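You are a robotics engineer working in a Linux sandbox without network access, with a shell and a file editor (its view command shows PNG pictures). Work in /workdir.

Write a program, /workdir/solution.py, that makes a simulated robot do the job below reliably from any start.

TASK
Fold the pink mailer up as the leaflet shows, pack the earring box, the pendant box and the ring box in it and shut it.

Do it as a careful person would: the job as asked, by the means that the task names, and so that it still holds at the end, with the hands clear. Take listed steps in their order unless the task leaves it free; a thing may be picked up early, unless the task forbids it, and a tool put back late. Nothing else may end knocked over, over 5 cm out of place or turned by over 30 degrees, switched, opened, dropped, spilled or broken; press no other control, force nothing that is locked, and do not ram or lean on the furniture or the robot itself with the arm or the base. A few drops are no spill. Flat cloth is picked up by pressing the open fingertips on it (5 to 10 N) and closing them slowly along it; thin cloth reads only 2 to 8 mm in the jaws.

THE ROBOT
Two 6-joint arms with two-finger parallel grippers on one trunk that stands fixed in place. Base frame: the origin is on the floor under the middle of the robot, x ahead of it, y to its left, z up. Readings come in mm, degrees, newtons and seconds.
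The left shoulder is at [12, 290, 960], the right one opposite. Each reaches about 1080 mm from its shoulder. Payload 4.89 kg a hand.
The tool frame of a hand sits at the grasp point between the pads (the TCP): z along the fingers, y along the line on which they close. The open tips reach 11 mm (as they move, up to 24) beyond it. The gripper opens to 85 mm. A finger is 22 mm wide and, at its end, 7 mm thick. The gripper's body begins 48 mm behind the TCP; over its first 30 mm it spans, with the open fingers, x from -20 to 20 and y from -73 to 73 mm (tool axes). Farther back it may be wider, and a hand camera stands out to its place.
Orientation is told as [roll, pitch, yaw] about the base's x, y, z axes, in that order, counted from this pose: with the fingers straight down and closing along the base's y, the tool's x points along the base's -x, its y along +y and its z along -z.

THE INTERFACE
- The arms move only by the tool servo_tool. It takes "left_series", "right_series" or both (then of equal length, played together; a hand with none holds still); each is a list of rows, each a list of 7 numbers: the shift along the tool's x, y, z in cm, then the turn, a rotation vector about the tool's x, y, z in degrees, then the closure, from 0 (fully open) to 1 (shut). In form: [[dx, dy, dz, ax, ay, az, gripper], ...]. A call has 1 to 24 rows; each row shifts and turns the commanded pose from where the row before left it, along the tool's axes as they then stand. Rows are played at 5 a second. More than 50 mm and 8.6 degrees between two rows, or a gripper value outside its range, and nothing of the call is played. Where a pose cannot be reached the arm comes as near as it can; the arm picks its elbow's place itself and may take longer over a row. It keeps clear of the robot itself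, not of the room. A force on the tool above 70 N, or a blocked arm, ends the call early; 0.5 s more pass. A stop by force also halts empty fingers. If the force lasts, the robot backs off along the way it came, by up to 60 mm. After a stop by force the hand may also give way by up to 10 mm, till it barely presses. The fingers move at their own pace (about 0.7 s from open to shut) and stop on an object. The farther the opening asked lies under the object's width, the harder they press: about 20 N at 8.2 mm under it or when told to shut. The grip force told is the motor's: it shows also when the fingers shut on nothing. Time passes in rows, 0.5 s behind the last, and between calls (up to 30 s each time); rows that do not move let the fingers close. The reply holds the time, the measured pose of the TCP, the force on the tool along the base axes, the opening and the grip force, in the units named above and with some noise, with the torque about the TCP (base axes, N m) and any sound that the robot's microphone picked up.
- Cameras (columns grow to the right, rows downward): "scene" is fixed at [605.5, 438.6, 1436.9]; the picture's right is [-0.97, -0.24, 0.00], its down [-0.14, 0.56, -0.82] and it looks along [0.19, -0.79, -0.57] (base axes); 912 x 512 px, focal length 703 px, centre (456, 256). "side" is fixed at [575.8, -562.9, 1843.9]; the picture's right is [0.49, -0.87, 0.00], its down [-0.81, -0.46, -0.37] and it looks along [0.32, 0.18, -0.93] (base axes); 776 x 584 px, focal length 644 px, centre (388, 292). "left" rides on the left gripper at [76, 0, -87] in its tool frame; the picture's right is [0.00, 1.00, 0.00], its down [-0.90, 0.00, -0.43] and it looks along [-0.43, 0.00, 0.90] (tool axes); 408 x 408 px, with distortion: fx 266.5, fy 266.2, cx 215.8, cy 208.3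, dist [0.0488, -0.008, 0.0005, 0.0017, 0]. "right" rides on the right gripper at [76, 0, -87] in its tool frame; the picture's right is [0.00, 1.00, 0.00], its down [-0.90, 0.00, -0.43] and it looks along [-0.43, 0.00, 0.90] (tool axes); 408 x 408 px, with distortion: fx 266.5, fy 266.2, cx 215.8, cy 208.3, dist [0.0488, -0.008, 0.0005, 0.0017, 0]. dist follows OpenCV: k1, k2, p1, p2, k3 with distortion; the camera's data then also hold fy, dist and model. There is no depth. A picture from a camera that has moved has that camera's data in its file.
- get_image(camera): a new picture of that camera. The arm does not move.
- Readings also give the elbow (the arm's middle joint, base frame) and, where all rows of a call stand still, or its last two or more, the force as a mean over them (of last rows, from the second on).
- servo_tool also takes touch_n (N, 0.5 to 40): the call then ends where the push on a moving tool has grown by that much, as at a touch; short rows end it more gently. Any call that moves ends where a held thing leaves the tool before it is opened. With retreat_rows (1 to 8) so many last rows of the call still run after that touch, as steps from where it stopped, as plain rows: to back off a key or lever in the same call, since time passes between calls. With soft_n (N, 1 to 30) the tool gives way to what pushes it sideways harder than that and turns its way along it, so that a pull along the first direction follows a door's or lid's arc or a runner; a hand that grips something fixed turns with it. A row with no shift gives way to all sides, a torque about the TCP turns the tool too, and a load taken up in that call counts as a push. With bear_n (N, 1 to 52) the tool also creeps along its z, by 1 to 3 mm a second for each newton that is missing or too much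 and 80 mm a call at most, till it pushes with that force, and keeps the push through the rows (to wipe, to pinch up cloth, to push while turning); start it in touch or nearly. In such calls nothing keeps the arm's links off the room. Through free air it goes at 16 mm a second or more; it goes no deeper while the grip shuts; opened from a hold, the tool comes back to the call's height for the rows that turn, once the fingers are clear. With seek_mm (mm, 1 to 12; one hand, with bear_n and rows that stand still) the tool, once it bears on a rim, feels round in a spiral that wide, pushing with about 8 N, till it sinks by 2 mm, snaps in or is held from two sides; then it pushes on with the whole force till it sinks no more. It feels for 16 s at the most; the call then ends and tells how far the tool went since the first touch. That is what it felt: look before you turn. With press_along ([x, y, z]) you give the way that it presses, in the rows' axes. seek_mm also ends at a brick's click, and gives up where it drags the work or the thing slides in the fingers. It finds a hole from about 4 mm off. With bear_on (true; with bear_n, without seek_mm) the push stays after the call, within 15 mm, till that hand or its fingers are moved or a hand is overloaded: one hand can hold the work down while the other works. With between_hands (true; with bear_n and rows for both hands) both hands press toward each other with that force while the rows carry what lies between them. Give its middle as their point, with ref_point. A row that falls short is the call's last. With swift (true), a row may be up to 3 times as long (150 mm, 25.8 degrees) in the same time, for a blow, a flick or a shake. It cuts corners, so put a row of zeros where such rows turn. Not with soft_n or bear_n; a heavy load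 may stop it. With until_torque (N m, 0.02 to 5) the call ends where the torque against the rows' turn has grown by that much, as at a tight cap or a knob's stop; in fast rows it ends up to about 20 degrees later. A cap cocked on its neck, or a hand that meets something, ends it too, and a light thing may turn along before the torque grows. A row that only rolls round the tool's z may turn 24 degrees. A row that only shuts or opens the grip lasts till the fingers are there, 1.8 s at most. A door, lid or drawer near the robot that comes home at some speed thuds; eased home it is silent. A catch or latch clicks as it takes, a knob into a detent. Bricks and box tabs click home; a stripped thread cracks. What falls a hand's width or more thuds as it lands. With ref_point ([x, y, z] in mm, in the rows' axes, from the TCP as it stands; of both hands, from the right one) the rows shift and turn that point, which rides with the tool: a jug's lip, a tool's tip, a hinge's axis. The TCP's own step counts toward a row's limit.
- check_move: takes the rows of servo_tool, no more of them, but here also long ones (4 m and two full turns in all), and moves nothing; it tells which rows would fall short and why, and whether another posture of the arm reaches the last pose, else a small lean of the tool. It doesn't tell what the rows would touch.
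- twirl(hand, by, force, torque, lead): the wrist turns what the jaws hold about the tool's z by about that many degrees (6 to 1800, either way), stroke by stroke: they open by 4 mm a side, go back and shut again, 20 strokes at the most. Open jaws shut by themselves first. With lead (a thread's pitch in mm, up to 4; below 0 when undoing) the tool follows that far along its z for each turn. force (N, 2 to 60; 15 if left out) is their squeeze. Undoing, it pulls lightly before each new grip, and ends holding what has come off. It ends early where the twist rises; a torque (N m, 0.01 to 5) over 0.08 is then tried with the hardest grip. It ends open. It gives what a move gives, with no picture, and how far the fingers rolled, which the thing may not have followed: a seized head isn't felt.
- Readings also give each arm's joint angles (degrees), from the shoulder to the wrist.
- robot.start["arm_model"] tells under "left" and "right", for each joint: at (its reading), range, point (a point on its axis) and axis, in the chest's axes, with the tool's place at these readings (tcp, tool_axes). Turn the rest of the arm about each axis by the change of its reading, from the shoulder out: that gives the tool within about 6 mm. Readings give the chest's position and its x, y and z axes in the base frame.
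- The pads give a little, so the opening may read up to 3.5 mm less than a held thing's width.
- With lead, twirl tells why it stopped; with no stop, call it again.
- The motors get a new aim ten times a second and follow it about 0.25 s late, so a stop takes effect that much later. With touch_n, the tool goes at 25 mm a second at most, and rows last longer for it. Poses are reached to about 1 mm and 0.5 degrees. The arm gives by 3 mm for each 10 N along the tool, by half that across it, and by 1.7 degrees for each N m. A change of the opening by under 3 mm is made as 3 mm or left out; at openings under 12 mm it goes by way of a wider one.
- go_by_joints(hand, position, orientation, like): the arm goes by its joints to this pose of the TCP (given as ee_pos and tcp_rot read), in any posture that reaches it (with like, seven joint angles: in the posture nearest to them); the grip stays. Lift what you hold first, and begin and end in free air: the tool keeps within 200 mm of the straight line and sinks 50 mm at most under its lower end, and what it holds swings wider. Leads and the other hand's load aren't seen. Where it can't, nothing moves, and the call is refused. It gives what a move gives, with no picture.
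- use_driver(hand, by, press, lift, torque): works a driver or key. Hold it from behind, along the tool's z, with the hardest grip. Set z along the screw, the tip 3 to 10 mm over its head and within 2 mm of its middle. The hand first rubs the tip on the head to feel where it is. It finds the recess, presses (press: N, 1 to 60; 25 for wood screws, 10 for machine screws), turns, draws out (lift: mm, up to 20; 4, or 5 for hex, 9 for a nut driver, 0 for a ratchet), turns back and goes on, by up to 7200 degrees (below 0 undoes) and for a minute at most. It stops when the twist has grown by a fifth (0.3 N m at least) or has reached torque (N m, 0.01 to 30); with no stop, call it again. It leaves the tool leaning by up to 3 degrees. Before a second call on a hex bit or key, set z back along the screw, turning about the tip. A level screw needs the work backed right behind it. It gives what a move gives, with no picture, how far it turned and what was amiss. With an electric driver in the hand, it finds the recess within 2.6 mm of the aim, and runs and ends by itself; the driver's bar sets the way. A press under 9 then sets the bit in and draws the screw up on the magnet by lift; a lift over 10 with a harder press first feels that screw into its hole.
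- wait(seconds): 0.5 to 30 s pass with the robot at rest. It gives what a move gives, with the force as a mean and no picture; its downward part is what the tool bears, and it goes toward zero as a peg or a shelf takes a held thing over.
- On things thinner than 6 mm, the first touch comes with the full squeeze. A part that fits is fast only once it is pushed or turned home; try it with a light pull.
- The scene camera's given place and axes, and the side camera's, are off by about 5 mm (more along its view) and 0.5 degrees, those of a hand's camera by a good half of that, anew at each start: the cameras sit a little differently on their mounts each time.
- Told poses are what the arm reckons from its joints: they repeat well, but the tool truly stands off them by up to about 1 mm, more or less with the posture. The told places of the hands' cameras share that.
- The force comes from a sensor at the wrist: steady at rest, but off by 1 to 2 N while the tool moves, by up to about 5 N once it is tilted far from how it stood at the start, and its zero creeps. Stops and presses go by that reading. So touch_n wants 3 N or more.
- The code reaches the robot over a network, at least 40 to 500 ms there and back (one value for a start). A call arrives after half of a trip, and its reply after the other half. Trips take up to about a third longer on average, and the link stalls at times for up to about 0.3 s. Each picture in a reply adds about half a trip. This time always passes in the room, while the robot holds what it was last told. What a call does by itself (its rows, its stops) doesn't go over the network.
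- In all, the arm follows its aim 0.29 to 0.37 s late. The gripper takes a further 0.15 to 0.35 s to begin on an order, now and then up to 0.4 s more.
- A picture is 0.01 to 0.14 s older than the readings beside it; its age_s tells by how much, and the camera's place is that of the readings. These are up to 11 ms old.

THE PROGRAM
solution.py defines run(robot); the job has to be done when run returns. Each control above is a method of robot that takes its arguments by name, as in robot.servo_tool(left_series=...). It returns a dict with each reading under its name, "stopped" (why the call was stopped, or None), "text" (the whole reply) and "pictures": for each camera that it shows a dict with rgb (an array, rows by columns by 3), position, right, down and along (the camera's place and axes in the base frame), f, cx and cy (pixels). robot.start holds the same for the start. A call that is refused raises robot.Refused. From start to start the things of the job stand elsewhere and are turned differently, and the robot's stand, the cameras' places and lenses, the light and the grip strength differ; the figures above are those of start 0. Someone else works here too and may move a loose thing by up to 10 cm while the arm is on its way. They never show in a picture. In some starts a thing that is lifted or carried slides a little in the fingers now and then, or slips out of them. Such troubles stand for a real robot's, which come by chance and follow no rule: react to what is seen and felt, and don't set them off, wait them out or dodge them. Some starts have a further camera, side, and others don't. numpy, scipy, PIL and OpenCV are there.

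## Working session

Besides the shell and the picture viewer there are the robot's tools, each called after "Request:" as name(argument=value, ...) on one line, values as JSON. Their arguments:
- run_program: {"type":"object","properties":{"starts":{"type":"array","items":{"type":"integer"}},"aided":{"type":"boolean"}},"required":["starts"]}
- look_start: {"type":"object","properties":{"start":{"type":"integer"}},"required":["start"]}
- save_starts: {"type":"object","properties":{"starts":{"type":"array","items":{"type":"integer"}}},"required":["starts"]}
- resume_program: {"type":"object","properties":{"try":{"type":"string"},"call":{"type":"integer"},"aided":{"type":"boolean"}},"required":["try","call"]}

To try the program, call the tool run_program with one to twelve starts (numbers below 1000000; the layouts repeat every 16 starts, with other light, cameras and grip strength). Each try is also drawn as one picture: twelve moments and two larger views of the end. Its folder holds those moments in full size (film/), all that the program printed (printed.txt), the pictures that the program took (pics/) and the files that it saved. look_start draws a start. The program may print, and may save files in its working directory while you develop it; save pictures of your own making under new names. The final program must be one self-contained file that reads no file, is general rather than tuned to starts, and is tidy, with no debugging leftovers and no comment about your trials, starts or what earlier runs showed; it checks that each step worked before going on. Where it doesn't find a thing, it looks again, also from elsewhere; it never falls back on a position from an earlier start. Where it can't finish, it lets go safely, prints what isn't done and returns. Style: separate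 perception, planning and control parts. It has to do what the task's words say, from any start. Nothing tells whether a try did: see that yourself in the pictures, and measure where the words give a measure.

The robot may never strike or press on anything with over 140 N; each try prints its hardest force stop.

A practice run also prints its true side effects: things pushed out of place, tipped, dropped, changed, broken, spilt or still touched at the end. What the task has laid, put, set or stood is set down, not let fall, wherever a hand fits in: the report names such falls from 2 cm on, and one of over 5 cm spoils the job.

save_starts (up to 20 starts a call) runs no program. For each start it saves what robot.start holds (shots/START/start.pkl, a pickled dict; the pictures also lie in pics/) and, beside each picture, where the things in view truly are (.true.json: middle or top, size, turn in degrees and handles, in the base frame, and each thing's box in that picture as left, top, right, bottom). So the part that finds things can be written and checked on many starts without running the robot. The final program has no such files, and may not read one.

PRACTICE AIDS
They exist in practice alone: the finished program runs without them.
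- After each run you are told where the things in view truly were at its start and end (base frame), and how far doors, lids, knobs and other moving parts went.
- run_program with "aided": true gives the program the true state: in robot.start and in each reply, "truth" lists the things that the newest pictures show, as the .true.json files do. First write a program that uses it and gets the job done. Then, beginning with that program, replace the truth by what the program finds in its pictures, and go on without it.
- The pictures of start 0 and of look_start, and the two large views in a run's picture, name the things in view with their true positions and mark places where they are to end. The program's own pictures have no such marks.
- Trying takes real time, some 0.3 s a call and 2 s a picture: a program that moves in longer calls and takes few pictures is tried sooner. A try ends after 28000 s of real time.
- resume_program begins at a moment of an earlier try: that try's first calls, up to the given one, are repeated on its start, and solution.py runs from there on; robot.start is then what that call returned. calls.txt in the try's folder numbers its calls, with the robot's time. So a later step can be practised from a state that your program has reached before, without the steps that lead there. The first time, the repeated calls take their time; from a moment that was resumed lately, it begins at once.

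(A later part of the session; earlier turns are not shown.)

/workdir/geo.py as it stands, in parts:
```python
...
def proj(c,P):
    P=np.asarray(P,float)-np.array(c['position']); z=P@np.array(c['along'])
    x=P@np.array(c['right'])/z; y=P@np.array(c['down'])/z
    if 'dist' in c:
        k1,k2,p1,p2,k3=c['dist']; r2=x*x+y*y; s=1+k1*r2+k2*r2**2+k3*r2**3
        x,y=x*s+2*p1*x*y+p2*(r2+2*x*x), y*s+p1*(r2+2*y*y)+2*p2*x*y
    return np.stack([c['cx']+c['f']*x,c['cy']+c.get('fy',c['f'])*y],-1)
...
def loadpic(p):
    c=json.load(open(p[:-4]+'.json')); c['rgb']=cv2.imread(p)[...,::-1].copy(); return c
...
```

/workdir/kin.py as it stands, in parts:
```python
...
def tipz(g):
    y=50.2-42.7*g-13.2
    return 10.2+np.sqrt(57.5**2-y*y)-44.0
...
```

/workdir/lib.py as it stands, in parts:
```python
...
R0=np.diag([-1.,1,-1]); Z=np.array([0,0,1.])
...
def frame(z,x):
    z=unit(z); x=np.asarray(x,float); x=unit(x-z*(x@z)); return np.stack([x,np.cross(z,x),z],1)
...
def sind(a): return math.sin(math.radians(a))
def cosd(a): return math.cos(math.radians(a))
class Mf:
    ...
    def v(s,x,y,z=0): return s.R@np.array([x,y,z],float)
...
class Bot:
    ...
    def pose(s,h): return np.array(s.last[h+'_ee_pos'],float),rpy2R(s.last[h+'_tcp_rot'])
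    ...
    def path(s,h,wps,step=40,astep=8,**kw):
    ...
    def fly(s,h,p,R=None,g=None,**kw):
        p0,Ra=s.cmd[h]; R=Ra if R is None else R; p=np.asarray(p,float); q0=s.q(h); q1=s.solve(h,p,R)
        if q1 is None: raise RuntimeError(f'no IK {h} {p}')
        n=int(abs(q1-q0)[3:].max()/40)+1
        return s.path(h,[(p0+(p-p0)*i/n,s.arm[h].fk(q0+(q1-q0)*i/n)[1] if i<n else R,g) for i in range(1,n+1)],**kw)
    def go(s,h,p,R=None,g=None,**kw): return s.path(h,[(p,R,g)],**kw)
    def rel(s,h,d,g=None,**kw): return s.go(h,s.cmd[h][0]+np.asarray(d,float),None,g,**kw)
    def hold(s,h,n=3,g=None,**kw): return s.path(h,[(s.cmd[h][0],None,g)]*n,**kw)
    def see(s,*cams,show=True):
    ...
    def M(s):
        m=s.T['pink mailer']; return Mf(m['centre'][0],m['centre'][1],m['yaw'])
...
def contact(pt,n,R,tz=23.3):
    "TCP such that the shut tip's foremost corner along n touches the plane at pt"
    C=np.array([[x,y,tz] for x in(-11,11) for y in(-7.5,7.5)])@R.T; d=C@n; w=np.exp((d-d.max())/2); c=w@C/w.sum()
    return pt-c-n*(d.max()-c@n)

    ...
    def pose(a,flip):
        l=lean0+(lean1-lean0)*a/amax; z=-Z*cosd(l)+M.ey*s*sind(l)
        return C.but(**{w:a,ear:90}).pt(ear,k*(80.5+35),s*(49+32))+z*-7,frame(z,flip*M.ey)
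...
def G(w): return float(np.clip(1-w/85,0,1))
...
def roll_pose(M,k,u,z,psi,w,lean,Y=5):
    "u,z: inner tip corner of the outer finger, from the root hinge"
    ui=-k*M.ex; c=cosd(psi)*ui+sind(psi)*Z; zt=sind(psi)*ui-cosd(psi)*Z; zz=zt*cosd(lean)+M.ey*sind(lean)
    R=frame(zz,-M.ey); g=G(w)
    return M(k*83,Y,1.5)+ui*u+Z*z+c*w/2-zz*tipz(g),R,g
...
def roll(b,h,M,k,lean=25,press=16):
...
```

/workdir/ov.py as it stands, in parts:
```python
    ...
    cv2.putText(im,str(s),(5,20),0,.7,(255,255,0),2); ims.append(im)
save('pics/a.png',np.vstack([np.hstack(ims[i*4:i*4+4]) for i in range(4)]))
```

Request:
resume_program(try="033_start0", call=316, aided=true)

```text
start 0: the program ran to its end; ended at 476 s after 28 calls; force stops 0; side effects: none; picture: runs/034_start0/film.png
truly, at the start (base frame, mm): pink mailer middle [824.0, -364.0, 741.0], turned -86.0 degrees; earring box middle [960.0, -184.0, 750.0], turned 140.0 degrees; pink mailer inside top [828.0, -364.0, 743.0], turned -86.0 degrees; pendant box middle [887.0, -96.0, 749.0], turned 177.0 degrees; ring box middle [795.0, -104.0, 752.0], turned 12.0 degrees; polish jar middle [755.0, 15.0, 760.0], turned -90.0 degrees; cleaner bottle middle [755.0, -42.0, 773.0], turned -90.0 degrees; pink mailer front wall middle [751.0, -370.0, 741.0], turned to 0.0 degrees (shut 90.0, open 0.0); pink mailer right front ear middle [760.0, -470.0, 741.0], turned to -0.0 degrees (shut 90.0, open 0.0); pink mailer left front ear middle [744.0, -269.0, 741.0], turned to -0.0 degrees (shut 90.0, open 0.0); wax stick middle [813.0, 15.0, 763.0], turned -90.0 degrees; ear back tin middle [817.0, -42.0, 760.0], turned -90.0 degrees; dusting brush middle [865.0, 15.0, 772.0], turned -90.0 degrees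; pink mailer right outer wall middle [832.0, -472.0, 741.0], turned to -0.0 degrees (shut 90.0, open 0.0); pink mailer left outer wall middle [815.0, -257.0, 741.0], turned to -0.0 degrees (shut 90.0, open 0.0); pink mailer right wall top middle [834.0, -499.0, 741.0], turned to -0.0 degrees (shut 90.0, open 0.0)
truly, at the end (base frame, mm): pink mailer middle [722.0, -197.0, 741.0], turned -97.0 degrees; earring box middle [960.0, -184.0, 750.0], turned 140.0 degrees; pink mailer inside top [726.0, -198.0, 743.0], turned -97.0 degrees; pendant box middle [887.0, -96.0, 749.0], turned 177.0 degrees; ring box middle [797.0, -102.0, 752.0], turned 15.0 degrees; pink mailer tuck flap middle [759.0, -202.0, 885.0], turned to 91.0 degrees (shut 90.0, open 0.0); pink mailer lid middle [776.0, -204.0, 837.0], turned to -1.0 degrees (shut 90.0, open 0.0); pink mailer left lid wing middle [786.0, -115.0, 838.0], turned to 0.2 degrees (shut 90.0, open 0.0); pink mailer left wall top middle [731.0, -117.0, 789.0], turned to 94.0 degrees (shut 90.0, open 0.0); pink mailer front wall middle [672.0, -191.0, 765.0], turned to 87.2 degrees (shut 90.0, open 0.0); pink mailer left front ear middle [702.0, -114.0, 765.0], turned to 89.4 degrees (shut 90.0, open 0.0); pink mailer left inner wall middle [731.0, -121.0, 766.0], turned to 85.2 degrees (shut 90.0, open 0.0); pink mailer left outer wall middle [732.0, -114.0, 766.0], turned to 89.4 degrees (shut 90.0, open 0.0); pink mailer right lid wing middle [765.0, -292.0, 838.0], turned to -0.7 degrees (shut 90.0, open 0.0); pink mailer back wall middle [772.0, -203.0, 766.0], turned to 87.2 degrees (shut 90.0, open 0.0); pink mailer right front ear middle [683.0, -273.0, 765.0], turned to 88.9 degrees (shut 90.0, open 0.0)
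truly, parts that move: pink mailer front wall turns from 90 (shut) to 0 (open) degrees: 0 at the start, 0 to 87.2 on the way, 87.2 at the end; pink mailer right front ear turns from 90 (shut) to 0 (open) degrees: -0 at the start, -0 to 90.4 on the way, 88.9 at the end; pink mailer left front ear turns from 90 (shut) to 0 (open) degrees: -0 at the start, -0 to 90 on the way, 89.4 at the end; pink mailer right outer wall turns from 90 (shut) to 0 (open) degrees: -0 at the start, -0 to 41 on the way, 32.9 at the end; pink mailer left outer wall turns from 90 (shut) to 0 (open) degrees: -0 at the start, -0 to 90.5 on the way, 89.4 at the end; pink mailer right wall top turns from 90 (shut) to 0 (open) degrees: -0 at the start, -0.8 to 1.1 on the way, -0.8 at the end; pink mailer left wall top turns from 90 (shut) to 0 (open) degrees: 76.3 at the start, 76.3 to 94.1 on the way, 94 at the end; pink mailer left inner wall turns from 90 (shut) to 0 (open) degrees: 102.6 at the start, 85 to 102.6 on the way, 85.2 at the end
1 SEE [701.0, -334.0, 741.0] -91.0 0 bw=86 fw=87 lfe=90 liw=85 low=90 lwt=94 rbe=91 rfe=90 row=41
2 r [ 699.  -424.3  802.2] e [-0.5  0.9 -2.2] 0.2 F [0.4 1.6 2. ] o 13.2  
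3 r [ 698.9 -429.3  822.2] e [-0.2  0.2 -2.7] 0.3 F [0.6 0.  0.1] o 14.0  stopped in row 1 (right hand): the held thing left the tool
4 r [ 673.4 -448.7  839.5] e [ 0.   0.3 -0.6] 0.2 F [1.  0.7 0.2] o 13.7  
5 SEE [701.0, -334.0, 741.0] -91.0 0 fw=87 lfe=89 liw=85 low=89 lwt=94 rfe=81 row=39
6 r [ 673.4 -448.7  899.5] e [ 0.1 -0.  -0.9] 0.3 F [ 1.1  0.1 -0.4] o 14.0  
7 SEE [701.0, -334.0, 741.0] -91.0 0 bw=87 fw=87 lfe=89 liw=85 low=89 lwt=94 tf=91
8 r [ 693.2 -535.8  895.7] e [ 0.4 -0.5 -0.8] 0.4 F [2.  1.3 0.1] o 40.0  
9 r [ 693.5 -520.8  785.7] e [-0.9  0.2 -1. ] 0.4 F [1.9 0.3 0.3] o 39.5  
10 r [ 695.2 -403.2  781.1] e [-0.3 -0.  -0.1] 0.1 F [1.5 0.  0.3] o 26.9  
11 r [ 695.  -405.4  773.5] e [-0.7  0.  -1. ] 0.2 F [0.7 0.4 0.6] o 26.9  
12 SEE [722.0, -197.0, 741.0] -97.0 0 bw=87 fw=87 lwt=94 rbe=89 rfe=89 row=27 tf=91
13 r [ 694.6 -411.4  776. ] e [-0.9 -0.5 -0.7] 0.2 F [ 1.3  0.2 -0.1] o 13.7  
14 r [ 694.6 -413.6  777.5] e [-0.2 -0.  -0.3] 0.2 F [1.5 0.6 0.1] o 0.0  
15 SEE [722.0, -197.0, 741.0] -97.0 0 bw=87 fw=87 lwt=94 rbe=89 rfe=89 row=33 tf=91
16 r [ 694.6 -413.6  772.5] e [-0.2  0.2 -0.5] 0.2 F [ 0.5  0.6 -0.1] o 0.0  
17 r [ 694.7 -409.9  776.8] e [-0.2  0.1 -0.5] 0.2 F [-0.1 -0.1 -0.9] o 19.9  
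18 r [ 694.8 -411.9  822.6] e [-0.4  0.  -0.6] 0.2 F [ 0.4  0.1 -1. ] o 26.0  
19 SEE [722.0, -197.0, 741.0] -97.0 0 bw=87 fw=87 lwt=94 rbe=89 rfe=89 row=33 tf=91
20 r [ 701.6 -411.   825.7] e [-0.3  0.1 -0.6] 0.3 F [ 1.5 -0.3  0.2] o 0.0  
21 r [ 701.6 -411.   807.9] e [-0.3  0.  -0.7] 0.3 F [1.5 1.  0.3] o 0.0  
22 SEE [722.0, -197.0, 741.0] -97.0 0 bw=87 fw=87 lwt=94 rbe=89 rfe=89 row=33 tf=91
23 r [ 681.4 -420.7  867.9] e [-0.1  0.1 -0.3] 0.3 F [ 0.7  0.2 -0.2] o 0.0  
24 l [ 684.4 -247.5  875.8] e [ 0.9 -0.1 -0.5] 0.0 F [ 0.1  1.9 -0.2] o 0.0  
25 r [ 659.6 -520.3  927.9] e [ 0.6 -0.5 -0.2] 0.4 F [1.2 0.  0.2] o 0.0  
26 l [ 666.1 -147.1  935.8] e [ 0.6  0.1 -0.4] 0.1 F [-0.4  2.3 -0.2] o 0.0  
28 SEE [722.0, -197.0, 741.0] -97.0 0 bw=87 fw=87 lfe=89 liw=85 low=89 lwt=94 rfe=89 tf=91
```

```bash
cd /workdir; 
cat > solution.py <<'EOF'
import sys,os; sys.path.insert(0,'/workdir')
from lib import *
def run(robot):
    b=Bot(robot); b.see('side'); M=Mf(701,-334,-91); b.lax=True; b.quiet=True
    b.rel('left',[0,0,20]); b.cmd['left']=b.pose('left'); b.path('left',[roll_pose(M,-1,-10,60,0,26,25)]*2); b.path('left',[roll_pose(M,-1,-10,25,0,26,25)]); b.hold('left',1,1); b.rel('left',[0,0,-3]); print(b.last['left_opening'])
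    b.grip['right']=G(14); b.rel('right',M.v(6,0,6)); print(b.last['text'].split('t: ')[0]);b.rel('right',M.v(0,0,20)); print(b.last['text']); b.cmd['right']=b.pose('right'); b.rel('right',M.v(20,-25,20)); b.see('side'); b.rel('right',[0,0,60]); b.see('side')
    roll(b,'right',M,1); print('n',b.n)
    b.lax=True; b.rel('right',M.v(10,-20,60)); b.hold('left',1,G(26)); b.rel('left',M.v(0,-20,60)); b.rel('right',M.v(100,-20,60)); b.rel('left',M.v(-100,-20,60)); b.see('side','scene')
EOF
```

```text
(no output)
```

Request:
resume_program(try="033_start0", call=316, aided=true)

```text
start 0: the program ran to its end; ended at 487 s after 34 calls; force stops 0; side effects: none; picture: runs/035_start0/film.png
truly, at the start (base frame, mm): pink mailer middle [824.0, -364.0, 741.0], turned -86.0 degrees; earring box middle [960.0, -184.0, 750.0], turned 140.0 degrees; pink mailer inside top [828.0, -364.0, 743.0], turned -86.0 degrees; pendant box middle [887.0, -96.0, 749.0], turned 177.0 degrees; ring box middle [795.0, -104.0, 752.0], turned 12.0 degrees; polish jar middle [755.0, 15.0, 760.0], turned -90.0 degrees; cleaner bottle middle [755.0, -42.0, 773.0], turned -90.0 degrees; pink mailer front wall middle [751.0, -370.0, 741.0], turned to 0.0 degrees (shut 90.0, open 0.0); pink mailer right front ear middle [760.0, -470.0, 741.0], turned to -0.0 degrees (shut 90.0, open 0.0); pink mailer left front ear middle [744.0, -269.0, 741.0], turned to -0.0 degrees (shut 90.0, open 0.0); wax stick middle [813.0, 15.0, 763.0], turned -90.0 degrees; ear back tin middle [817.0, -42.0, 760.0], turned -90.0 degrees; dusting brush middle [865.0, 15.0, 772.0], turned -90.0 degrees; pink mailer right outer wall middle [832.0, -472.0, 741.0], turned to -0.0 degrees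 (shut 90.0, open 0.0); pink mailer left outer wall middle [815.0, -257.0, 741.0], turned to -0.0 degrees (shut 90.0, open 0.0); pink mailer right wall top middle [834.0, -499.0, 741.0], turned to -0.0 degrees (shut 90.0, open 0.0)
truly, at the end (base frame, mm): pink mailer middle [702.0, -335.0, 741.0], turned -91.0 degrees; earring box middle [960.0, -184.0, 750.0], turned 140.0 degrees; pink mailer inside top [706.0, -335.0, 743.0], turned -91.0 degrees; pendant box middle [887.0, -96.0, 749.0], turned 177.0 degrees; ring box middle [795.0, -104.0, 752.0], turned 12.0 degrees; pink mailer left lid wing middle [755.0, -247.0, 838.0], turned to 0.2 degrees (shut 90.0, open 0.0); pink mailer right lid wing middle [752.0, -425.0, 838.0], turned to -0.6 degrees (shut 90.0, open 0.0); pink mailer left wall top middle [704.0, -255.0, 789.0], turned to 91.6 degrees (shut 90.0, open 0.0); pink mailer left front ear middle [675.0, -254.0, 764.0], turned to 89.4 degrees (shut 90.0, open 0.0); pink mailer left outer wall middle [704.0, -252.0, 766.0], turned to 89.4 degrees (shut 90.0, open 0.0); pink mailer right wall top middle [701.0, -415.0, 790.0], turned to 89.6 degrees (shut 90.0, open 0.0); pink mailer left inner wall middle [704.0, -259.0, 766.0], turned to 87.6 degrees (shut 90.0, open 0.0); pink mailer right front ear middle [672.0, -415.0, 764.0], turned to 89.4 degrees (shut 90.0, open 0.0); pink mailer right outer wall middle [701.0, -419.0, 766.0], turned to 89.4 degrees (shut 90.0, open 0.0); pink mailer tuck flap middle [734.0, -336.0, 884.0], turned to 90.9 degrees (shut 90.0, open 0.0); pink mailer right inner wall middle [701.0, -411.0, 766.0], turned to 89.6 degrees (shut 90.0, open 0.0)
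truly, parts that move: pink mailer front wall turns from 90 (shut) to 0 (open) degrees: 0 at the start, 0 to 89.2 on the way, 89.2 at the end; pink mailer right front ear turns from 90 (shut) to 0 (open) degrees: -0 at the start, -0 to 90.7 on the way, 89.4 at the end; pink mailer left front ear turns from 90 (shut) to 0 (open) degrees: -0 at the start, -0 to 90 on the way, 89.4 at the end; pink mailer right outer wall turns from 90 (shut) to 0 (open) degrees: -0 at the start, -0 to 90.5 on the way, 89.4 at the end; pink mailer left outer wall turns from 90 (shut) to 0 (open) degrees: -0 at the start, -0 to 90.5 on the way, 89.4 at the end; pink mailer right wall top turns from 90 (shut) to 0 (open) degrees: -0 at the start, -0 to 98.8 on the way, 89.6 at the end; pink mailer left wall top turns from 90 (shut) to 0 (open) degrees: 93.9 at the start, 91.6 to 94.4 on the way, 91.6 at the end; pink mailer right back ear turns from 90 (shut) to 0 (open) degrees: 91.4 at the start, 86.7 to 91.5 on the way, 89.4 at the end
1 SEE [701.0, -334.0, 741.0] -91.0 0 bw=86 fw=87 lfe=90 liw=85 low=90 lwt=94 rbe=91 rfe=90 row=41
9.5

8 r [ 699.1 -418.3  822.2] e [-0.1  0.8 -2.7] 0.3 F [-0.2  0.2  0.4] o 13.7  stopped in row 1 (right hand): the held thing left the tool
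t: 450.6
left_ee_pos: [698.4, -254.6, 788.1]
left_tcp_rot: [0.0, -25.1, -1.2]
left_contact_force: [0.3, 2.3, 1.3]
left_torque: [-0.23, 0.08, -0.04]
left_opening: 9.5
left_grip_force: 19.1
left_joint angles: [42.5, 67.4, 0.0, 44.9, 131.8, 106.2, 38.5]
left_elbow: [345.0, 150.0, 1123.1]
right_ee_pos: [699.0, -417.5, 819.5]
right_tcp_rot: [0.1, -0.1, 88.9]
right_contact_force: [-0.2, 0.2, 0.4]
right_torque: [-0.02, -0.04, -0.02]
right_opening: 13.7
right_grip_force: 0.0
right_joint angles: [-11.9, 32.6, 0.0, 98.3, 130.8, 89.9, -100.8]
right_elbow: [285.2, -460.0, 1317.9]
right joints allow a turn about the tool's z of: [270.0, -70.0]
chest position: [0.1, -0.1, 960.0]
chest axes: [[1.0, 0.0, 0.0], [0.0, 1.0, 0.0], [0.0, 0.0, 1.0]]
stopped in row 1 (right hand): the held thing left the tool; the commanded pose is now the measured one
10 SEE [702.0, -335.0, 741.0] -91.0 0 bw=87 fw=88 lfe=89 liw=86 low=90 lwt=94 rbe=87 rfe=85 row=41
12 SEE [702.0, -335.0, 742.0] -91.0 0 bw=87 fw=88 lfe=89 liw=86 low=90 lwt=94 tf=91
17 SEE [701.0, -335.0, 742.0] -91.0 0 bw=87 fw=88 lfe=90 liw=86 low=90 lwt=94 rbe=90 rfe=89 riw=58 row=90 rwt=94
20 SEE [702.0, -334.0, 743.0] -91.0 1 bw=87 fw=88 lfe=90 liw=86 low=90 lwt=94 rbe=90 rfe=90 riw=108 row=90 rwt=72
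24 SEE [701.0, -336.0, 742.0] -91.0 0 bw=87 fw=88 lfe=89 liw=87 low=90 lwt=93 rbe=89 rfe=89 riw=102 row=90 rwt=77
26 r [ 701.6 -411.   807.9] e [0.2 2.3 5.3] 0.2 F [ 0.2  5.7 13.2] o 0.0  heard: click
27 SEE [701.0, -336.0, 742.0] -91.0 0 bw=88 fw=88 lfe=89 liw=88 low=90 lwt=93 rbe=89 rfe=89 riw=90 row=89 rwt=89
n 27
34 SEE [702.0, -335.0, 741.0] -91.0 0 fw=89 lfe=89 liw=88 low=89 lwt=92 rfe=89 riw=90 row=89 rwt=90 tf=91
```

```bash
cd /workdir
cat >> lib.py <<'EOF'
def wing_pose(M,k,phi,w,R,r=21,h=32,Yl=50.5):
    d=k*M.ex*cosd(phi)-M.ey*sind(phi); n=-k*M.ex*sind(phi)-M.ey*cosd(phi); g=G(w)
    pt=M(k*72.3,Yl,49.5+h)+d*r-n*1.45; s=-np.sign(R[:,1]@M.ey)
    C=np.array([[x,s*y,tipz(g)] for x in(-11,11) for y in(w/2,w/2+7.5)])@R.T; e=C@n; wt=np.exp((e-e.max())/2); c=wt@C/wt.sum()
    p=pt-c-n*(e.max()-c@n); p[2]=pt[2]-C[:,2].mean()
    return p,R,g
def wing(b,h,M,k,tilt=60,wend=10,flip=1):
    R=frame(-Z*cosd(tilt)-k*M.ex*sind(tilt),flip*Z); b.lax=True
    p,_,g=wing_pose(M,k,0,45,R); p=p+M.ey*10
    b.fly(h,p+k*M.ex*50+40*Z,R,g); b.path(h,[(p+k*M.ex*40,),(p,)])
    for a in(30,60,90,120):
        b.path(h,[wing_pose(M,k,a-d,45,R) for d in(20,10,0)],step=10); b.see('side')
    W=[]
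    for a in(135,150,160,168):
        w=max(wend,4+2.9+21*sind(a)+(168-a)*.3); W.append(wing_pose(M,k,a,w,R))
    b.path(h,W+W[-1:]*2,step=10); b.see('side',h)
    b.path(h,[wing_pose(M,k,a,45,R) for a in(150,130,110,90,70)],step=10); b.rel(h,k*M.ex*60+30*Z); b.see('side'); b.lax=False
def grab_wall(b,h,M,k):
    p,R,g=roll_pose(M,k,-10,25,0,26,25,Y=-8); b.fly(h,p+60*Z-M.ey*20,R,g); b.go(h,p); b.hold(h,1,1); b.rel(h,[0,0,-2]); print('wall',b.last[h+'_opening'])
def drop_wall(b,h,M,k):
    b.lax=True; b.hold(h,1,G(26)); b.hold(h,1,G(26)); b.rel(h,M.v(0,-20,60)); b.rel(h,M.v(k*70,-20,40)); b.lax=False; b.cmd[h]=b.pose(h)
EOF
cat > solution.py <<'EOF'
import sys,os; sys.path.insert(0,'/workdir')
from lib import *
def run(robot):
    b=Bot(robot); b.see('side'); M=b.M(); b.quiet=True
    grab_wall(b,'left',M,-1); b.quiet=False; print('n',b.n); wing(b,'right',M,1); print('n',b.n)
EOF
```

```text
(no output)
```

Request:
resume_program(try="035_start0", call=350, aided=true)

```text
start 0: the program ran to its end; ended at 510 s after 21 calls; force stops 0; side effects: mailer left side is still touched; mailer left inner is still touched; picture: runs/036_start0/film.png
truly, at the start (base frame, mm): pink mailer middle [824.0, -364.0, 741.0], turned -86.0 degrees; earring box middle [960.0, -184.0, 750.0], turned 140.0 degrees; pink mailer inside top [828.0, -364.0, 743.0], turned -86.0 degrees; pendant box middle [887.0, -96.0, 749.0], turned 177.0 degrees; ring box middle [795.0, -104.0, 752.0], turned 12.0 degrees; polish jar middle [755.0, 15.0, 760.0], turned -90.0 degrees; cleaner bottle middle [755.0, -42.0, 773.0], turned -90.0 degrees; pink mailer front wall middle [751.0, -370.0, 741.0], turned to 0.0 degrees (shut 90.0, open 0.0); pink mailer right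 front ear middle [760.0, -470.0, 741.0], turned to -0.0 degrees (shut 90.0, open 0.0); pink mailer left front ear middle [744.0, -269.0, 741.0], turned to -0.0 degrees (shut 90.0, open 0.0); wax stick middle [813.0, 15.0, 763.0], turned -90.0 degrees; ear back tin middle [817.0, -42.0, 760.0], turned -90.0 degrees; dusting brush middle [865.0, 15.0, 772.0], turned -90.0 degrees; pink mailer right outer wall middle [832.0, -472.0, 741.0], turned to -0.0 degrees (shut 90.0, open 0.0); pink mailer left outer wall middle [815.0, -257.0, 741.0], turned to -0.0 degrees (shut 90.0, open 0.0); pink mailer right wall top middle [834.0, -499.0, 741.0], turned to -0.0 degrees (shut 90.0, open 0.0)
truly, at the end (base frame, mm): pink mailer middle [701.0, -336.0, 741.0], turned -92.0 degrees; earring box middle [960.0, -184.0, 750.0], turned 140.0 degrees; pink mailer inside top [705.0, -336.0, 743.0], turned -92.0 degrees; pendant box middle [887.0, -96.0, 749.0], turned 177.0 degrees; ring box middle [795.0, -104.0, 752.0], turned 12.0 degrees; pink mailer left wall top middle [703.0, -256.0, 789.0], turned to 91.5 degrees (shut 90.0, open 0.0); pink mailer left front ear middle [675.0, -255.0, 764.0], turned to 89.4 degrees (shut 90.0, open 0.0); pink mailer left inner wall middle [703.0, -259.0, 766.0], turned to 89.1 degrees (shut 90.0, open 0.0); pink mailer left outer wall middle [704.0, -253.0, 766.0], turned to 89.7 degrees (shut 90.0, open 0.0); pink mailer left lid wing middle [750.0, -248.0, 838.0], turned to 0.2 degrees (shut 90.0, open 0.0); pink mailer right lid wing middle [735.0, -423.0, 837.0], turned to 33.4 degrees (shut 90.0, open 0.0); pink mailer front wall middle [652.0, -335.0, 765.0], turned to 89.4 degrees (shut 90.0, open 0.0); pink mailer back wall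 middle [750.0, -337.0, 766.0], turned to 91.1 degrees (shut 90.0, open 0.0); pink mailer lid middle [747.0, -337.0, 837.0], turned to 1.5 degrees (shut 90.0, open 0.0); pink mailer right wall top middle [699.0, -416.0, 790.0], turned to 89.5 degrees (shut 90.0, open 0.0); pink mailer tuck flap middle [725.0, -337.0, 883.0], turned to 90.9 degrees (shut 90.0, open 0.0)
truly, parts that move: pink mailer front wall turns from 90 (shut) to 0 (open) degrees: 0 at the start, 0 to 89.4 on the way, 89.4 at the end; pink mailer right front ear turns from 90 (shut) to 0 (open) degrees: -0 at the start, -0 to 90.7 on the way, 89.4 at the end; pink mailer left front ear turns from 90 (shut) to 0 (open) degrees: -0 at the start, -0 to 90 on the way, 89.4 at the end; pink mailer right outer wall turns from 90 (shut) to 0 (open) degrees: -0 at the start, -0 to 90.5 on the way, 89.4 at the end; pink mailer left outer wall turns from 90 (shut) to 0 (open) degrees: -0 at the start, -0 to 90.5 on the way, 89.7 at the end; pink mailer right wall top turns from 90 (shut) to 0 (open) degrees: -0 at the start, -0 to 98.8 on the way, 89.5 at the end; pink mailer left wall top turns from 90 (shut) to 0 (open) degrees: 93.9 at the start, 91.5 to 94.4 on the way, 91.5 at the end; pink mailer right back ear turns from 90 (shut) to 0 (open) degrees: 91.4 at the start, 86.7 to 91.5 on the way, 89.4 at the end
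1 SEE [702.0, -335.0, 741.0] -91.0 0 fw=89 lfe=89 liw=88 low=89 lwt=92 rfe=89 riw=90 row=89 rwt=90 tf=91
wall 9.5
n 5
6 r [ 791.1 -498.2  872.1] e [-0.4  0.5  0.4] 0.3 F [1.6 1.1 1.2] o 44.8  
7 r [ 792.  -448.2  832.1] e [-0.5 -0.1 -0.2] 0.3 F [2.4 1.1 0.7] o 44.8  
8 r [ 771.5 -450.9  832.1] e [-0.2  0.1  0.1] 0.3 F [4.6 1.7 0.2] o 44.0  
9 SEE [700.0, -337.0, 742.0] -92.0 0 bw=91 fw=89 lfe=89 liw=89 low=90 lwt=92 rbe=89 rlw=9 row=89 rwt=90
10 r [ 762.4 -444.4  832.1] e [ 0.1 -1.1  0.9] 0.4 F [ 5.2 -2.3  1.9] o 44.8  
11 SEE [700.0, -336.0, 743.0] -92.0 1 bw=92 fw=89 lfe=90 liw=89 low=90 lwt=92 rbe=89 riw=90 rlw=19 row=89 rwt=90
12 r [ 756.  -433.5  832.1] e [ 0.5 -1.4  0.5] 0.4 F [ 4.8 -4.6  1.5] o 46.5  
13 SEE [700.0, -336.0, 743.0] -92.0 1 bw=92 fw=89 lfe=90 liw=89 low=90 lwt=92 rbe=89 riw=90 rlw=27 row=89 rwt=90
14 r [ 755.3 -423.2  832.1] e [-0.3 -1.8  0.9] 0.6 F [ 3.9 -5.5  1.7] o 49.3  
15 SEE [702.0, -335.0, 744.0] -91.0 2 bw=92 fw=89 lfe=90 liw=89 low=90 lwt=92 rbe=89 riw=90 rlw=41 row=89 rwt=90
16 r [ 750.5 -411.4  833.3] e [ 0.1 -4.8  2.6] 0.3 F [  3.4 -11.8   4. ] o 24.1  
18 SEE [706.0, -333.0, 745.0] -89.0 2 bw=92 fw=89 lfe=90 liw=89 low=90 lwt=92 lid=2 rbe=89 riw=90 rlw=67 row=89 rwt=90
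19 r [ 760.  -441.2  832.1] e [-0.1  0.2  0.4] 0.4 F [3.7 1.2 1.6] o 56.0  
20 r [ 759.  -501.2  862.1] e [-0.8  0.4 -0.1] 0.3 F [2.3 1.7 1.1] o 45.1  
21 SEE [701.0, -336.0, 741.0] -92.0 0 bw=91 fw=89 lfe=89 liw=89 low=90 lwt=92 rlw=33 rwt=90 tf=91
n 21
```

```bash
cd /workdir; cat > show.py <<'EOF'
import cv2,glob,sys,numpy as np
from geo import *
# show.py run  cam:idx ... ; fixed cameras are cropped round the point given by env or default
run=glob.glob(f'runs/{sys.argv[1]}*')[0]; ims=[]; import os
P=np.array(eval(os.environ.get('P','[705,-335,790]')),float); W=float(os.environ.get('W',360)); S=int(os.environ.get('S',480))
for a in sys.argv[2:]:
    cam,i=a.split(':'); f=sorted(glob.glob(f'{run}/pics/*_{cam}.png'),key=lambda x:int(os.path.basename(x).split('_')[0]))[int(i)]; c=loadpic(f); im=c['rgb'][...,::-1]
    if cam in('side','scene'):
        u,v=proj(c,P); r=W/2*c['f']/((P-c['position'])@c['along']); k=S/2/r
        im=cv2.warpAffine(im,np.array([[k,0,S/2-k*u],[0,k,S/2-k*v]]),(S,S),flags=cv2.INTER_CUBIC)
    else: im=cv2.resize(im,(S,S),interpolation=cv2.INTER_CUBIC)
    cv2.putText(im,os.path.basename(f)[:-4],(4,16),0,.5,(0,255,255),1); ims.append(im)
n=int(os.environ.get('N',3)); n=min(n,len(ims)); ims+=[np.zeros_like(ims[0])]*(-len(ims)%n)
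cv2.imwrite('pics/a.png',np.vstack([np.hstack(ims[i:i+n]) for i in range(0,len(ims),n)]))
EOF
python3 show.py 036 side:-5 side:-3 right:-1
```

```text
(no output)
```

View /workdir/pics/a.png

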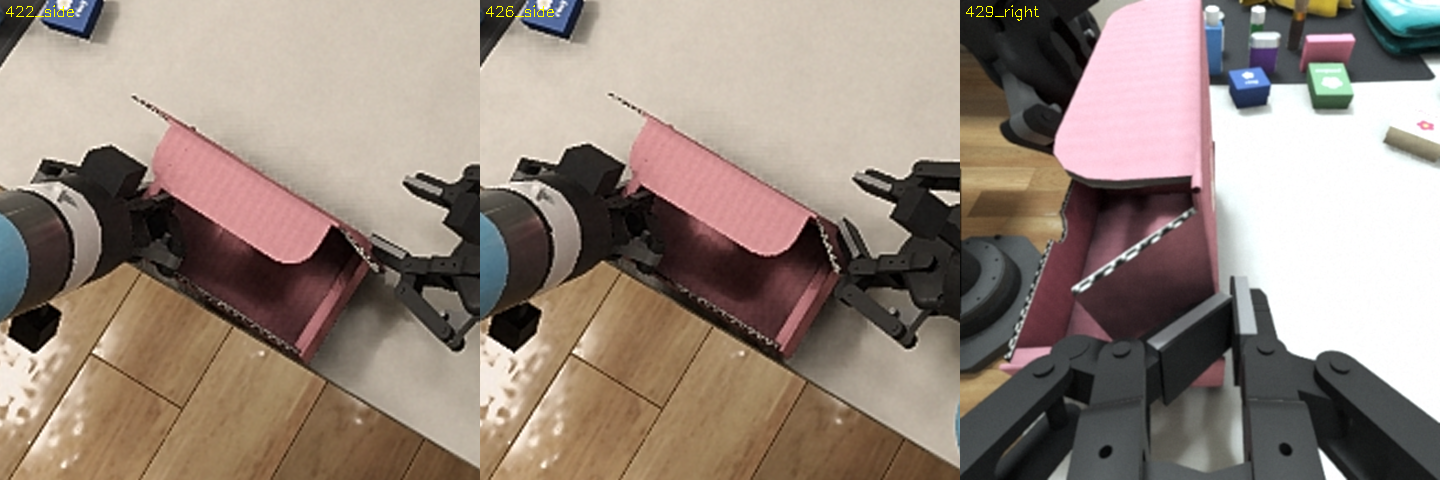

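```bash
cd /workdir
cat >> lib.py <<'EOF'
def wing_pose(M,k,phi,R,r=21,h=32,Yl=50.5):
    d=k*M.ex*cosd(phi)-M.ey*sind(phi); n=-k*M.ex*sind(phi)-M.ey*cosd(phi)
    pt=M(k*72.3,Yl,49.5+h)+d*r-n*1.45; p=contact(pt,n,R); p[2]=pt[2]-23.3*R[2,2]
    return p,R,1
def wing(b,h,M,k,tilt=60,amax=170,flip=1):
    R=frame(-Z*cosd(tilt)-k*M.ex*sind(tilt),flip*Z); b.lax=True
    p,_,g=wing_pose(M,k,0,R); p=p+M.ey*10
    b.fly(h,p+k*M.ex*50+40*Z,R,g); b.path(h,[(p+k*M.ex*40,),(p,)])
    for a in(30,60,90,120,150,amax,amax+10):
        b.path(h,[wing_pose(M,k,a-d,R) for d in(10,0,0)],step=10); b.see('side')
    b.see(h)
    b.path(h,[wing_pose(M,k,a,R) for a in(150,130,110,90,70)],step=10); b.rel(h,k*M.ex*60+30*Z); b.see('side'); b.lax=False
EOF
cat > solution.py <<'EOF'
import sys,os; sys.path.insert(0,'/workdir')
from lib import *
def run(robot):
    b=Bot(robot); b.see('side'); M=b.M(); wing(b,'right',M,1); print('n',b.n)
EOF
```

```text
(no output)
```

Request:
resume_program(try="036_start0", call=355, aided=true)

```text
start 0: the program ran to its end; ended at 512 s after 21 calls; force stops 0; side effects: mailer left side is still touched; mailer left inner is still touched; picture: runs/037_start0/film.png
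truly, at the start (base frame, mm): pink mailer middle [824.0, -364.0, 741.0], turned -86.0 degrees; earring box middle [960.0, -184.0, 750.0], turned 140.0 degrees; pink mailer inside top [828.0, -364.0, 743.0], turned -86.0 degrees; pendant box middle [887.0, -96.0, 749.0], turned 177.0 degrees; ring box middle [795.0, -104.0, 752.0], turned 12.0 degrees; polish jar middle [755.0, 15.0, 760.0], turned -90.0 degrees; cleaner bottle middle [755.0, -42.0, 773.0], turned -90.0 degrees; pink mailer front wall middle [751.0, -370.0, 741.0], turned to 0.0 degrees (shut 90.0, open 0.0); pink mailer right front ear middle [760.0, -470.0, 741.0], turned to -0.0 degrees (shut 90.0, open 0.0); pink mailer left front ear middle [744.0, -269.0, 741.0], turned to -0.0 degrees (shut 90.0, open 0.0); wax stick middle [813.0, 15.0, 763.0], turned -90.0 degrees; ear back tin middle [817.0, -42.0, 760.0], turned -90.0 degrees; dusting brush middle [865.0, 15.0, 772.0], turned -90.0 degrees; pink mailer right outer wall middle [832.0, -472.0, 741.0], turned to -0.0 degrees (shut 90.0, open 0.0); pink mailer left outer wall middle [815.0, -257.0, 741.0], turned to -0.0 degrees (shut 90.0, open 0.0); pink mailer right wall top middle [834.0, -499.0, 741.0], turned to -0.0 degrees (shut 90.0, open 0.0)
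truly, at the end (base frame, mm): pink mailer middle [703.0, -336.0, 741.0], turned -91.0 degrees; earring box middle [960.0, -184.0, 750.0], turned 140.0 degrees; pink mailer inside top [707.0, -336.0, 743.0], turned -91.0 degrees; pendant box middle [887.0, -96.0, 749.0], turned 177.0 degrees; ring box middle [795.0, -104.0, 752.0], turned 12.0 degrees; pink mailer left wall top middle [704.0, -256.0, 789.0], turned to 90.9 degrees (shut 90.0, open 0.0); pink mailer left front ear middle [676.0, -255.0, 764.0], turned to 89.4 degrees (shut 90.0, open 0.0); pink mailer left inner wall middle [704.0, -259.0, 766.0], turned to 89.7 degrees (shut 90.0, open 0.0); pink mailer left outer wall middle [704.0, -252.0, 766.0], turned to 89.8 degrees (shut 90.0, open 0.0); pink mailer left back ear middle [732.0, -256.0, 764.0], turned to 89.4 degrees (shut 90.0, open 0.0); pink mailer left lid wing middle [755.0, -247.0, 838.0], turned to 0.2 degrees (shut 90.0, open 0.0); pink mailer front wall middle [654.0, -335.0, 765.0], turned to 89.4 degrees (shut 90.0, open 0.0); pink mailer right lid wing middle [736.0, -410.0, 838.0], turned to 83.8 degrees (shut 90.0, open 0.0); pink mailer back wall middle [752.0, -336.0, 766.0], turned to 89.2 degrees (shut 90.0, open 0.0); pink mailer lid middle [754.0, -336.0, 837.0], turned to -0.5 degrees (shut 90.0, open 0.0); pink mailer right wall top middle [702.0, -416.0, 790.0], turned to 89.5 degrees (shut 90.0, open 0.0)
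truly, parts that move: pink mailer front wall turns from 90 (shut) to 0 (open) degrees: 0 at the start, 0 to 89.4 on the way, 89.4 at the end; pink mailer right front ear turns from 90 (shut) to 0 (open) degrees: -0 at the start, -0 to 89.4 on the way, 89.4 at the end; pink mailer left front ear turns from 90 (shut) to 0 (open) degrees: -0 at the start, -0 to 90 on the way, 89.4 at the end; pink mailer right outer wall turns from 90 (shut) to 0 (open) degrees: -0 at the start, -0 to 89.4 on the way, 89.4 at the end; pink mailer left outer wall turns from 90 (shut) to 0 (open) degrees: -0 at the start, -0 to 90.5 on the way, 89.8 at the end; pink mailer right wall top turns from 90 (shut) to 0 (open) degrees: -0 at the start, -0 to 89.6 on the way, 89.5 at the end; pink mailer left lid wing turns from 90 (shut) to 0 (open) degrees: 0.2 at the start, 0.2 to 0.2 on the way, 0.2 at the end; pink mailer right lid wing turns from 90 (shut) to 0 (open) degrees: -0.6 at the start, -0.6 to 157 on the way, 83.8 at the end
1 SEE [702.0, -336.0, 741.0] -91.0 0 bw=89 fw=89 lfe=89 liw=89 low=90 lwt=92 riw=90 tf=91
2 r [ 768.6 -500.7  873.1] e [-0.3  0.3 -0.5] 0.3 F [2.  1.3 1.2] o 0.0  
3 r [ 769.5 -450.7  833.1] e [-0.1  0.6  0.2] 0.4 F [1.7 2.2 1.4] o 0.0  
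4 r [ 749.  -453.2  833.1] e [-0.3  0.  -0.2] 0.4 F [3.9 1.2 0.3] o 0.0  
5 SEE [700.0, -337.0, 742.0] -92.0 0 bw=91 fw=89 lfe=89 liw=89 low=90 lwt=92 riw=90 rlw=10 row=89 rwt=90
6 r [ 740.4 -446.5  833.1] e [ 0.8 -1.1  0.2] 0.4 F [ 5.5 -2.5  2.2] o 0.0  
7 SEE [700.0, -336.0, 743.0] -92.0 1 fw=89 lfe=90 liw=89 low=90 lwt=92 rfe=89 riw=90 rlw=18 row=89 rwt=90
8 r [ 729.8 -435.9  833.1] e [ 0.8 -3.4  1.2] 0.4 F [ 6.1 -5.2  1.4] o 0.0  
9 SEE [699.0, -336.0, 744.0] -93.0 2 fw=89 lfe=90 liw=89 low=90 lwt=92 rfe=89 riw=90 rlw=49 row=89 rwt=90
10 r [ 724.8 -425.3  833.1] e [ 1.6 -5.7  1.6] 0.5 F [  7.3 -11.1   2.3] o 0.0  
11 SEE [700.0, -335.0, 745.0] -92.0 3 fw=89 lfe=90 liw=89 low=90 lwt=92 rfe=89 riw=90 rlw=95 row=89 rwt=90
12 r [ 731.6 -416.6  833.1] e [-0.3 -1.1  0.1] 0.3 F [ 1.5 -1.9  1.2] o 0.0  
13 SEE [705.0, -334.0, 744.0] -90.0 1 fw=89 lfe=90 liw=90 low=90 lwt=91 rfe=89 riw=90 rlw=134 row=89 rwt=90
14 r [ 738.1 -411.2  833.1] e [-0.9 -1.9  0.1] 0.3 F [ 0.3 -2.1  0.5] o 0.0  
15 SEE [705.0, -335.0, 743.0] -89.0 1 fw=89 lfe=90 liw=90 low=90 lwt=91 lid=-3 riw=90 rlw=145 row=89 rwt=90
16 r [ 742.3 -408.2  833.1] e [-1.3 -1.2  0.8] 0.4 F [ 0.1 -2.3 -0.2] o 0.0  
17 SEE [706.0, -335.0, 744.0] -89.0 1 fw=89 lfe=90 liw=90 low=90 lwt=91 lid=-4 riw=90 rlw=157 row=89 rwt=90
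18 SEE [706.0, -335.0, 744.0] -89.0 1 fw=89 lfe=90 liw=90 low=90 lwt=91 lid=-4 riw=90 rlw=157 row=89 rwt=90
19 r [ 738.  -443.5  833.1] e [-0.5 -0.1 -0.5] 0.4 F [2.3 1.4 1.2] o 0.0  
20 r [ 736.9 -503.5  863.1] e [-0.3  0.3  0.4] 0.4 F [2.  1.4 0.4] o 0.0  
21 SEE [703.0, -336.0, 741.0] -91.0 0 bw=89 fw=89 lfe=89 liw=90 low=90 lwt=91 rlw=84 row=89 rwt=90
n 21
```

```bash
cd /workdir; sed -i 's/def wing_pose(M,k,phi,R,r=21,h=32,Yl=50.5)/def wing_pose(M,k,phi,R,r=29,h=52,Yl=50.5)/' lib.py
cat > solution.py <<'EOF'
import sys,os; sys.path.insert(0,'/workdir')
from lib import *
def run(robot):
    b=Bot(robot); b.see('side'); M=b.M(); wing(b,'right',M,1,tilt=65,amax=175); print('n',b.n)
    b.quiet=True; b.fly('right',M(150,-40,200),R0); drop_wall(b,'left',M,-1); b.see('side'); M=b.M(); grab_wall(b,'right',M,1); b.see('side'); M=b.M(); b.quiet=False;  print('n',b.n)
    wing(b,'left',M,-1,tilt=65,amax=175); print('n',b.n)
EOF
```

```text
(no output)
```

Request:
resume_program(try="036_start0", call=355, aided=true)

```text
start 0: the program ran to its end; ended at 549 s after 52 calls; force stops 0; side effects: mailer right side is still touched; mailer right inner is still touched; picture: runs/038_start0/film.png
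truly, at the start (base frame, mm): pink mailer middle [824.0, -364.0, 741.0], turned -86.0 degrees; earring box middle [960.0, -184.0, 750.0], turned 140.0 degrees; pink mailer inside top [828.0, -364.0, 743.0], turned -86.0 degrees; pendant box middle [887.0, -96.0, 749.0], turned 177.0 degrees; ring box middle [795.0, -104.0, 752.0], turned 12.0 degrees; polish jar middle [755.0, 15.0, 760.0], turned -90.0 degrees; cleaner bottle middle [755.0, -42.0, 773.0], turned -90.0 degrees; pink mailer front wall middle [751.0, -370.0, 741.0], turned to 0.0 degrees (shut 90.0, open 0.0); pink mailer right front ear middle [760.0, -470.0, 741.0], turned to -0.0 degrees (shut 90.0, open 0.0); pink mailer left front ear middle [744.0, -269.0, 741.0], turned to -0.0 degrees (shut 90.0, open 0.0); wax stick middle [813.0, 15.0, 763.0], turned -90.0 degrees; ear back tin middle [817.0, -42.0, 760.0], turned -90.0 degrees; dusting brush middle [865.0, 15.0, 772.0], turned -90.0 degrees; pink mailer right outer wall middle [832.0, -472.0, 741.0], turned to -0.0 degrees (shut 90.0, open 0.0); pink mailer left outer wall middle [815.0, -257.0, 741.0], turned to -0.0 degrees (shut 90.0, open 0.0); pink mailer right wall top middle [834.0, -499.0, 741.0], turned to -0.0 degrees (shut 90.0, open 0.0)
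truly, at the end (base frame, mm): pink mailer middle [703.0, -335.0, 741.0], turned -91.0 degrees; earring box middle [960.0, -184.0, 750.0], turned 140.0 degrees; pink mailer inside top [707.0, -335.0, 743.0], turned -91.0 degrees; pendant box middle [887.0, -96.0, 749.0], turned 177.0 degrees; ring box middle [795.0, -104.0, 752.0], turned 12.0 degrees; pink mailer right wall top middle [702.0, -415.0, 790.0], turned to 90.1 degrees (shut 90.0, open 0.0); pink mailer right front ear middle [673.0, -414.0, 764.0], turned to 89.4 degrees (shut 90.0, open 0.0); pink mailer right inner wall middle [702.0, -412.0, 766.0], turned to 90.5 degrees (shut 90.0, open 0.0); pink mailer right outer wall middle [702.0, -418.0, 766.0], turned to 89.6 degrees (shut 90.0, open 0.0); pink mailer right lid wing middle [736.0, -408.0, 838.0], turned to 89.3 degrees (shut 90.0, open 0.0); pink mailer front wall middle [654.0, -334.0, 765.0], turned to 89.5 degrees (shut 90.0, open 0.0); pink mailer back wall middle [753.0, -336.0, 766.0], turned to 89.2 degrees (shut 90.0, open 0.0); pink mailer left lid wing middle [740.0, -263.0, 838.0], turned to 89.1 degrees (shut 90.0, open 0.0); pink mailer lid middle [755.0, -336.0, 837.0], turned to -1.4 degrees (shut 90.0, open 0.0); pink mailer left wall top middle [705.0, -254.0, 790.0], turned to 89.6 degrees (shut 90.0, open 0.0); pink mailer tuck flap middle [736.0, -336.0, 885.0], turned to 90.9 degrees (shut 90.0, open 0.0)
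truly, parts that move: pink mailer front wall turns from 90 (shut) to 0 (open) degrees: 0 at the start, 0 to 89.5 on the way, 89.5 at the end; pink mailer right front ear turns from 90 (shut) to 0 (open) degrees: -0 at the start, -0 to 89.9 on the way, 89.4 at the end; pink mailer left front ear turns from 90 (shut) to 0 (open) degrees: -0 at the start, -0 to 90 on the way, 89.4 at the end; pink mailer right outer wall turns from 90 (shut) to 0 (open) degrees: -0 at the start, -0 to 90.5 on the way, 89.6 at the end; pink mailer left outer wall turns from 90 (shut) to 0 (open) degrees: -0 at the start, -0 to 90.5 on the way, 89.4 at the end; pink mailer right wall top turns from 90 (shut) to 0 (open) degrees: -0 at the start, -0 to 90.4 on the way, 90.1 at the end; pink mailer left wall top turns from 90 (shut) to 0 (open) degrees: 91.6 at the start, 89.6 to 92 on the way, 89.6 at the end; pink mailer left inner wall turns from 90 (shut) to 0 (open) degrees: 89 at the start, 88.6 to 89.6 on the way, 89.5 at the end
43.0] -90.0 1 fw=89 lfe=90 liw=90 low=90 lwt=91 lid=-7 riw=90 rlw=162 rwt=90 tf=91
18 SEE [705.0, -335.0, 743.0] -90.0 1 fw=89 lfe=90 liw=90 low=90 lwt=91 lid=-7 riw=90 rlw=162 rwt=90 tf=91
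19 r [ 730.4 -446.2  851.3] e [0.3 0.5 0.2] 0.3 F [2.5 1.3 0.8] o 0.0  
20 r [ 729.4 -506.2  881.3] e [-0.2  0.7 -0.1] 0.3 F [2.3 2.3 0.4] o 0.0  
21 SEE [703.0, -336.0, 741.0] -91.0 0 bw=89 fw=89 lfe=89 liw=90 low=90 lwt=91 rlw=89 rwt=90 tf=91
n 21
27 SEE [703.0, -336.0, 741.0] -91.0 0 fw=90 lfe=89 liw=90 low=89 lwt=90 rlw=89 row=89 rwt=90 tf=91
wall 9.5
32 SEE [703.0, -334.0, 741.0] -91.0 0 bw=89 fw=90 lfe=89 lwt=90 riw=91 rlw=89 row=90 rwt=90 tf=91
n 32
33 l [ 775.4 -162.8  891.3] e [ 0.8  0.2 -0.1] 0.6 F [0.3 1.6 2.3] o 0.0  
34 l [ 774.6 -212.8  851.3] e [ 0.3  0.7 -0.4] 0.6 F [0.3 1.8 2.3] o 0.0  
35 l [ 750.3 -211.5  851.3] e [0.9 0.9 0.1] 0.5 F [1.5 2.2 2.2] o 0.0  
36 SEE [702.0, -334.0, 742.0] -90.0 0 bw=91 fw=90 liw=90 llw=10 low=89 lwt=90 lid=5 riw=91 rlw=89 row=90 rwt=90
37 l [ 738.4 -220.7  851.3] e [0.6 0.7 0.1] 0.5 F [1.9 4.5 2.4] o 0.0  
38 SEE [701.0, -334.0, 743.0] -90.0 1 bw=92 fw=90 liw=90 llw=24 low=89 lwt=90 lid=10 riw=91 rlw=89 row=90 rwt=90
39 l [ 726.2 -234.9  851.3] e [ 1.6  1.3 -0.1] 0.6 F [2.3 4.9 2.3] o 0.0  
40 SEE [701.0, -335.0, 744.0] -90.0 2 bw=92 fw=90 lfe=89 liw=90 llw=69 low=89 lwt=90 riw=90 rlw=89 row=90 rwt=90
41 l [ 721.8 -249.4  851.3] e [ 0.8  1.2 -0.9] 0.5 F [0.7 4.4 2.1] o 0.0  
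42 SEE [702.0, -335.0, 744.0] -91.0 2 fw=90 lfe=89 liw=90 llw=114 low=89 lwt=90 lid=3 riw=90 rlw=89 row=90 rwt=90
43 l [ 731.2 -261.4  851.3] e [ 0.6  0.6 -0.3] 0.5 F [-0.6  3.3  2.5] o 0.0  
44 SEE [703.0, -335.0, 744.0] -91.0 2 fw=90 liw=90 llw=140 low=89 lwt=90 lid=-2 riw=90 rlw=89 row=90 rwt=90 tf=91
45 l [ 742.8 -269.1  851.3] e [-0.1  0.9 -0.2] 0.5 F [-1.6  3.8  2.6] o 0.0  
46 SEE [704.0, -335.0, 743.0] -92.0 1 fw=90 liw=90 llw=159 low=89 lwt=90 lid=-6 riw=90 rlw=89 row=90 rwt=90 tf=91
47 l [ 747.9 -271.3  851.3] e [ 0.7  0.7 -0.5] 0.6 F [-2.4  4.3  2.9] o 0.0  
48 SEE [705.0, -335.0, 743.0] -92.0 1 fw=90 liw=90 llw=162 low=89 lwt=90 lid=-8 riw=90 rlw=89 row=90 rwt=90 tf=91
49 SEE [705.0, -335.0, 743.0] -92.0 1 fw=90 liw=90 llw=162 lwt=90 lid=-8 rfe=90 riw=90 rlw=89 row=90 rwt=90 tf=91
50 l [ 735.2 -224.9  851.3] e [ 0.7  0.3 -0. ] 0.5 F [0.1 0.8 1.4] o 0.0  
51 l [ 736.3 -164.9  881.3] e [ 0.8 -0.4 -0.7] 0.6 F [-0.1  2.2  1.2] o 0.0  
52 SEE [703.0, -335.0, 741.0] -91.0 0 bw=89 fw=90 llw=89 lwt=90 rfe=89 riw=90 rlw=89 row=90 rwt=90 tf=91
n 52
```

```bash
cd /workdir
cat >> lib.py <<'EOF'
def vgrip(M,a,f,lam,sB=20,w=None,flip=1,Yl=50.5,X=0):
    C=np.array([Yl-94.5*sind(a),49.5+94.5*cosd(a)]); e1=np.array([sind(a),-cosd(a)]); e2=np.array([-sind(a+f),cosd(a+f)])
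    z=np.array([sind(lam),-cosd(lam)]); c=np.array([cosd(lam),sind(lam)])
    PB=C+sB*e2+1.45*np.array([cosd(a+f),sind(a+f)]); A0=C+1.45*np.array([cosd(a),sind(a)])
    if w is None: PA=A0+e1*((PB-A0)@z)/(e1@z); w=(PA-PB)@c
    else: PA=A0+e1*sB
    g=G(w); p=PA-c*w/2-z*tipz(g)
    return M(X,*p),frame(M.v(0,*z),flip*M.ex),g
EOF
cat > solution.py <<'EOF'
import sys,os; sys.path.insert(0,'/workdir')
from lib import *
def run(robot):
    b=Bot(robot); b.quiet=True; b.go('left',[620,-20,950]); b.grip['right']=1; drop_wall(b,'right',Mf(703,-335,-91),1); b.see('side'); M=b.M(); print('free',b.n)
    p,R,g=vgrip(M,0,91,-25); b.fly('right',M(120,-20,230),R,g); b.go('right',p-R[:,2]*35); b.go('right',p-R[:,2]*4); b.quiet=False; b.lax=True
    for a,f,l in((0,98,-25),(8,108,-18),(20,115,-10),(35,115,0),(50,115,12),(62,115,22),(72,115,28)):
        b.path('right',[vgrip(M,a,f,l)]*2,step=8,astep=4); b.see('side')
    for a,l,w in((73,20,45),(75,0,48),(82,0,48),(88,0,48),(92,0,48),(96,0,48)):
        b.path('right',[vgrip(M,a,90,l,25,w)]*2,step=8,astep=4); b.see('side')
    b.rel('right',[0,0,80]); b.rel('right',[0,-100,0]); b.see('side','scene')
EOF
```

```text
(no output)
```

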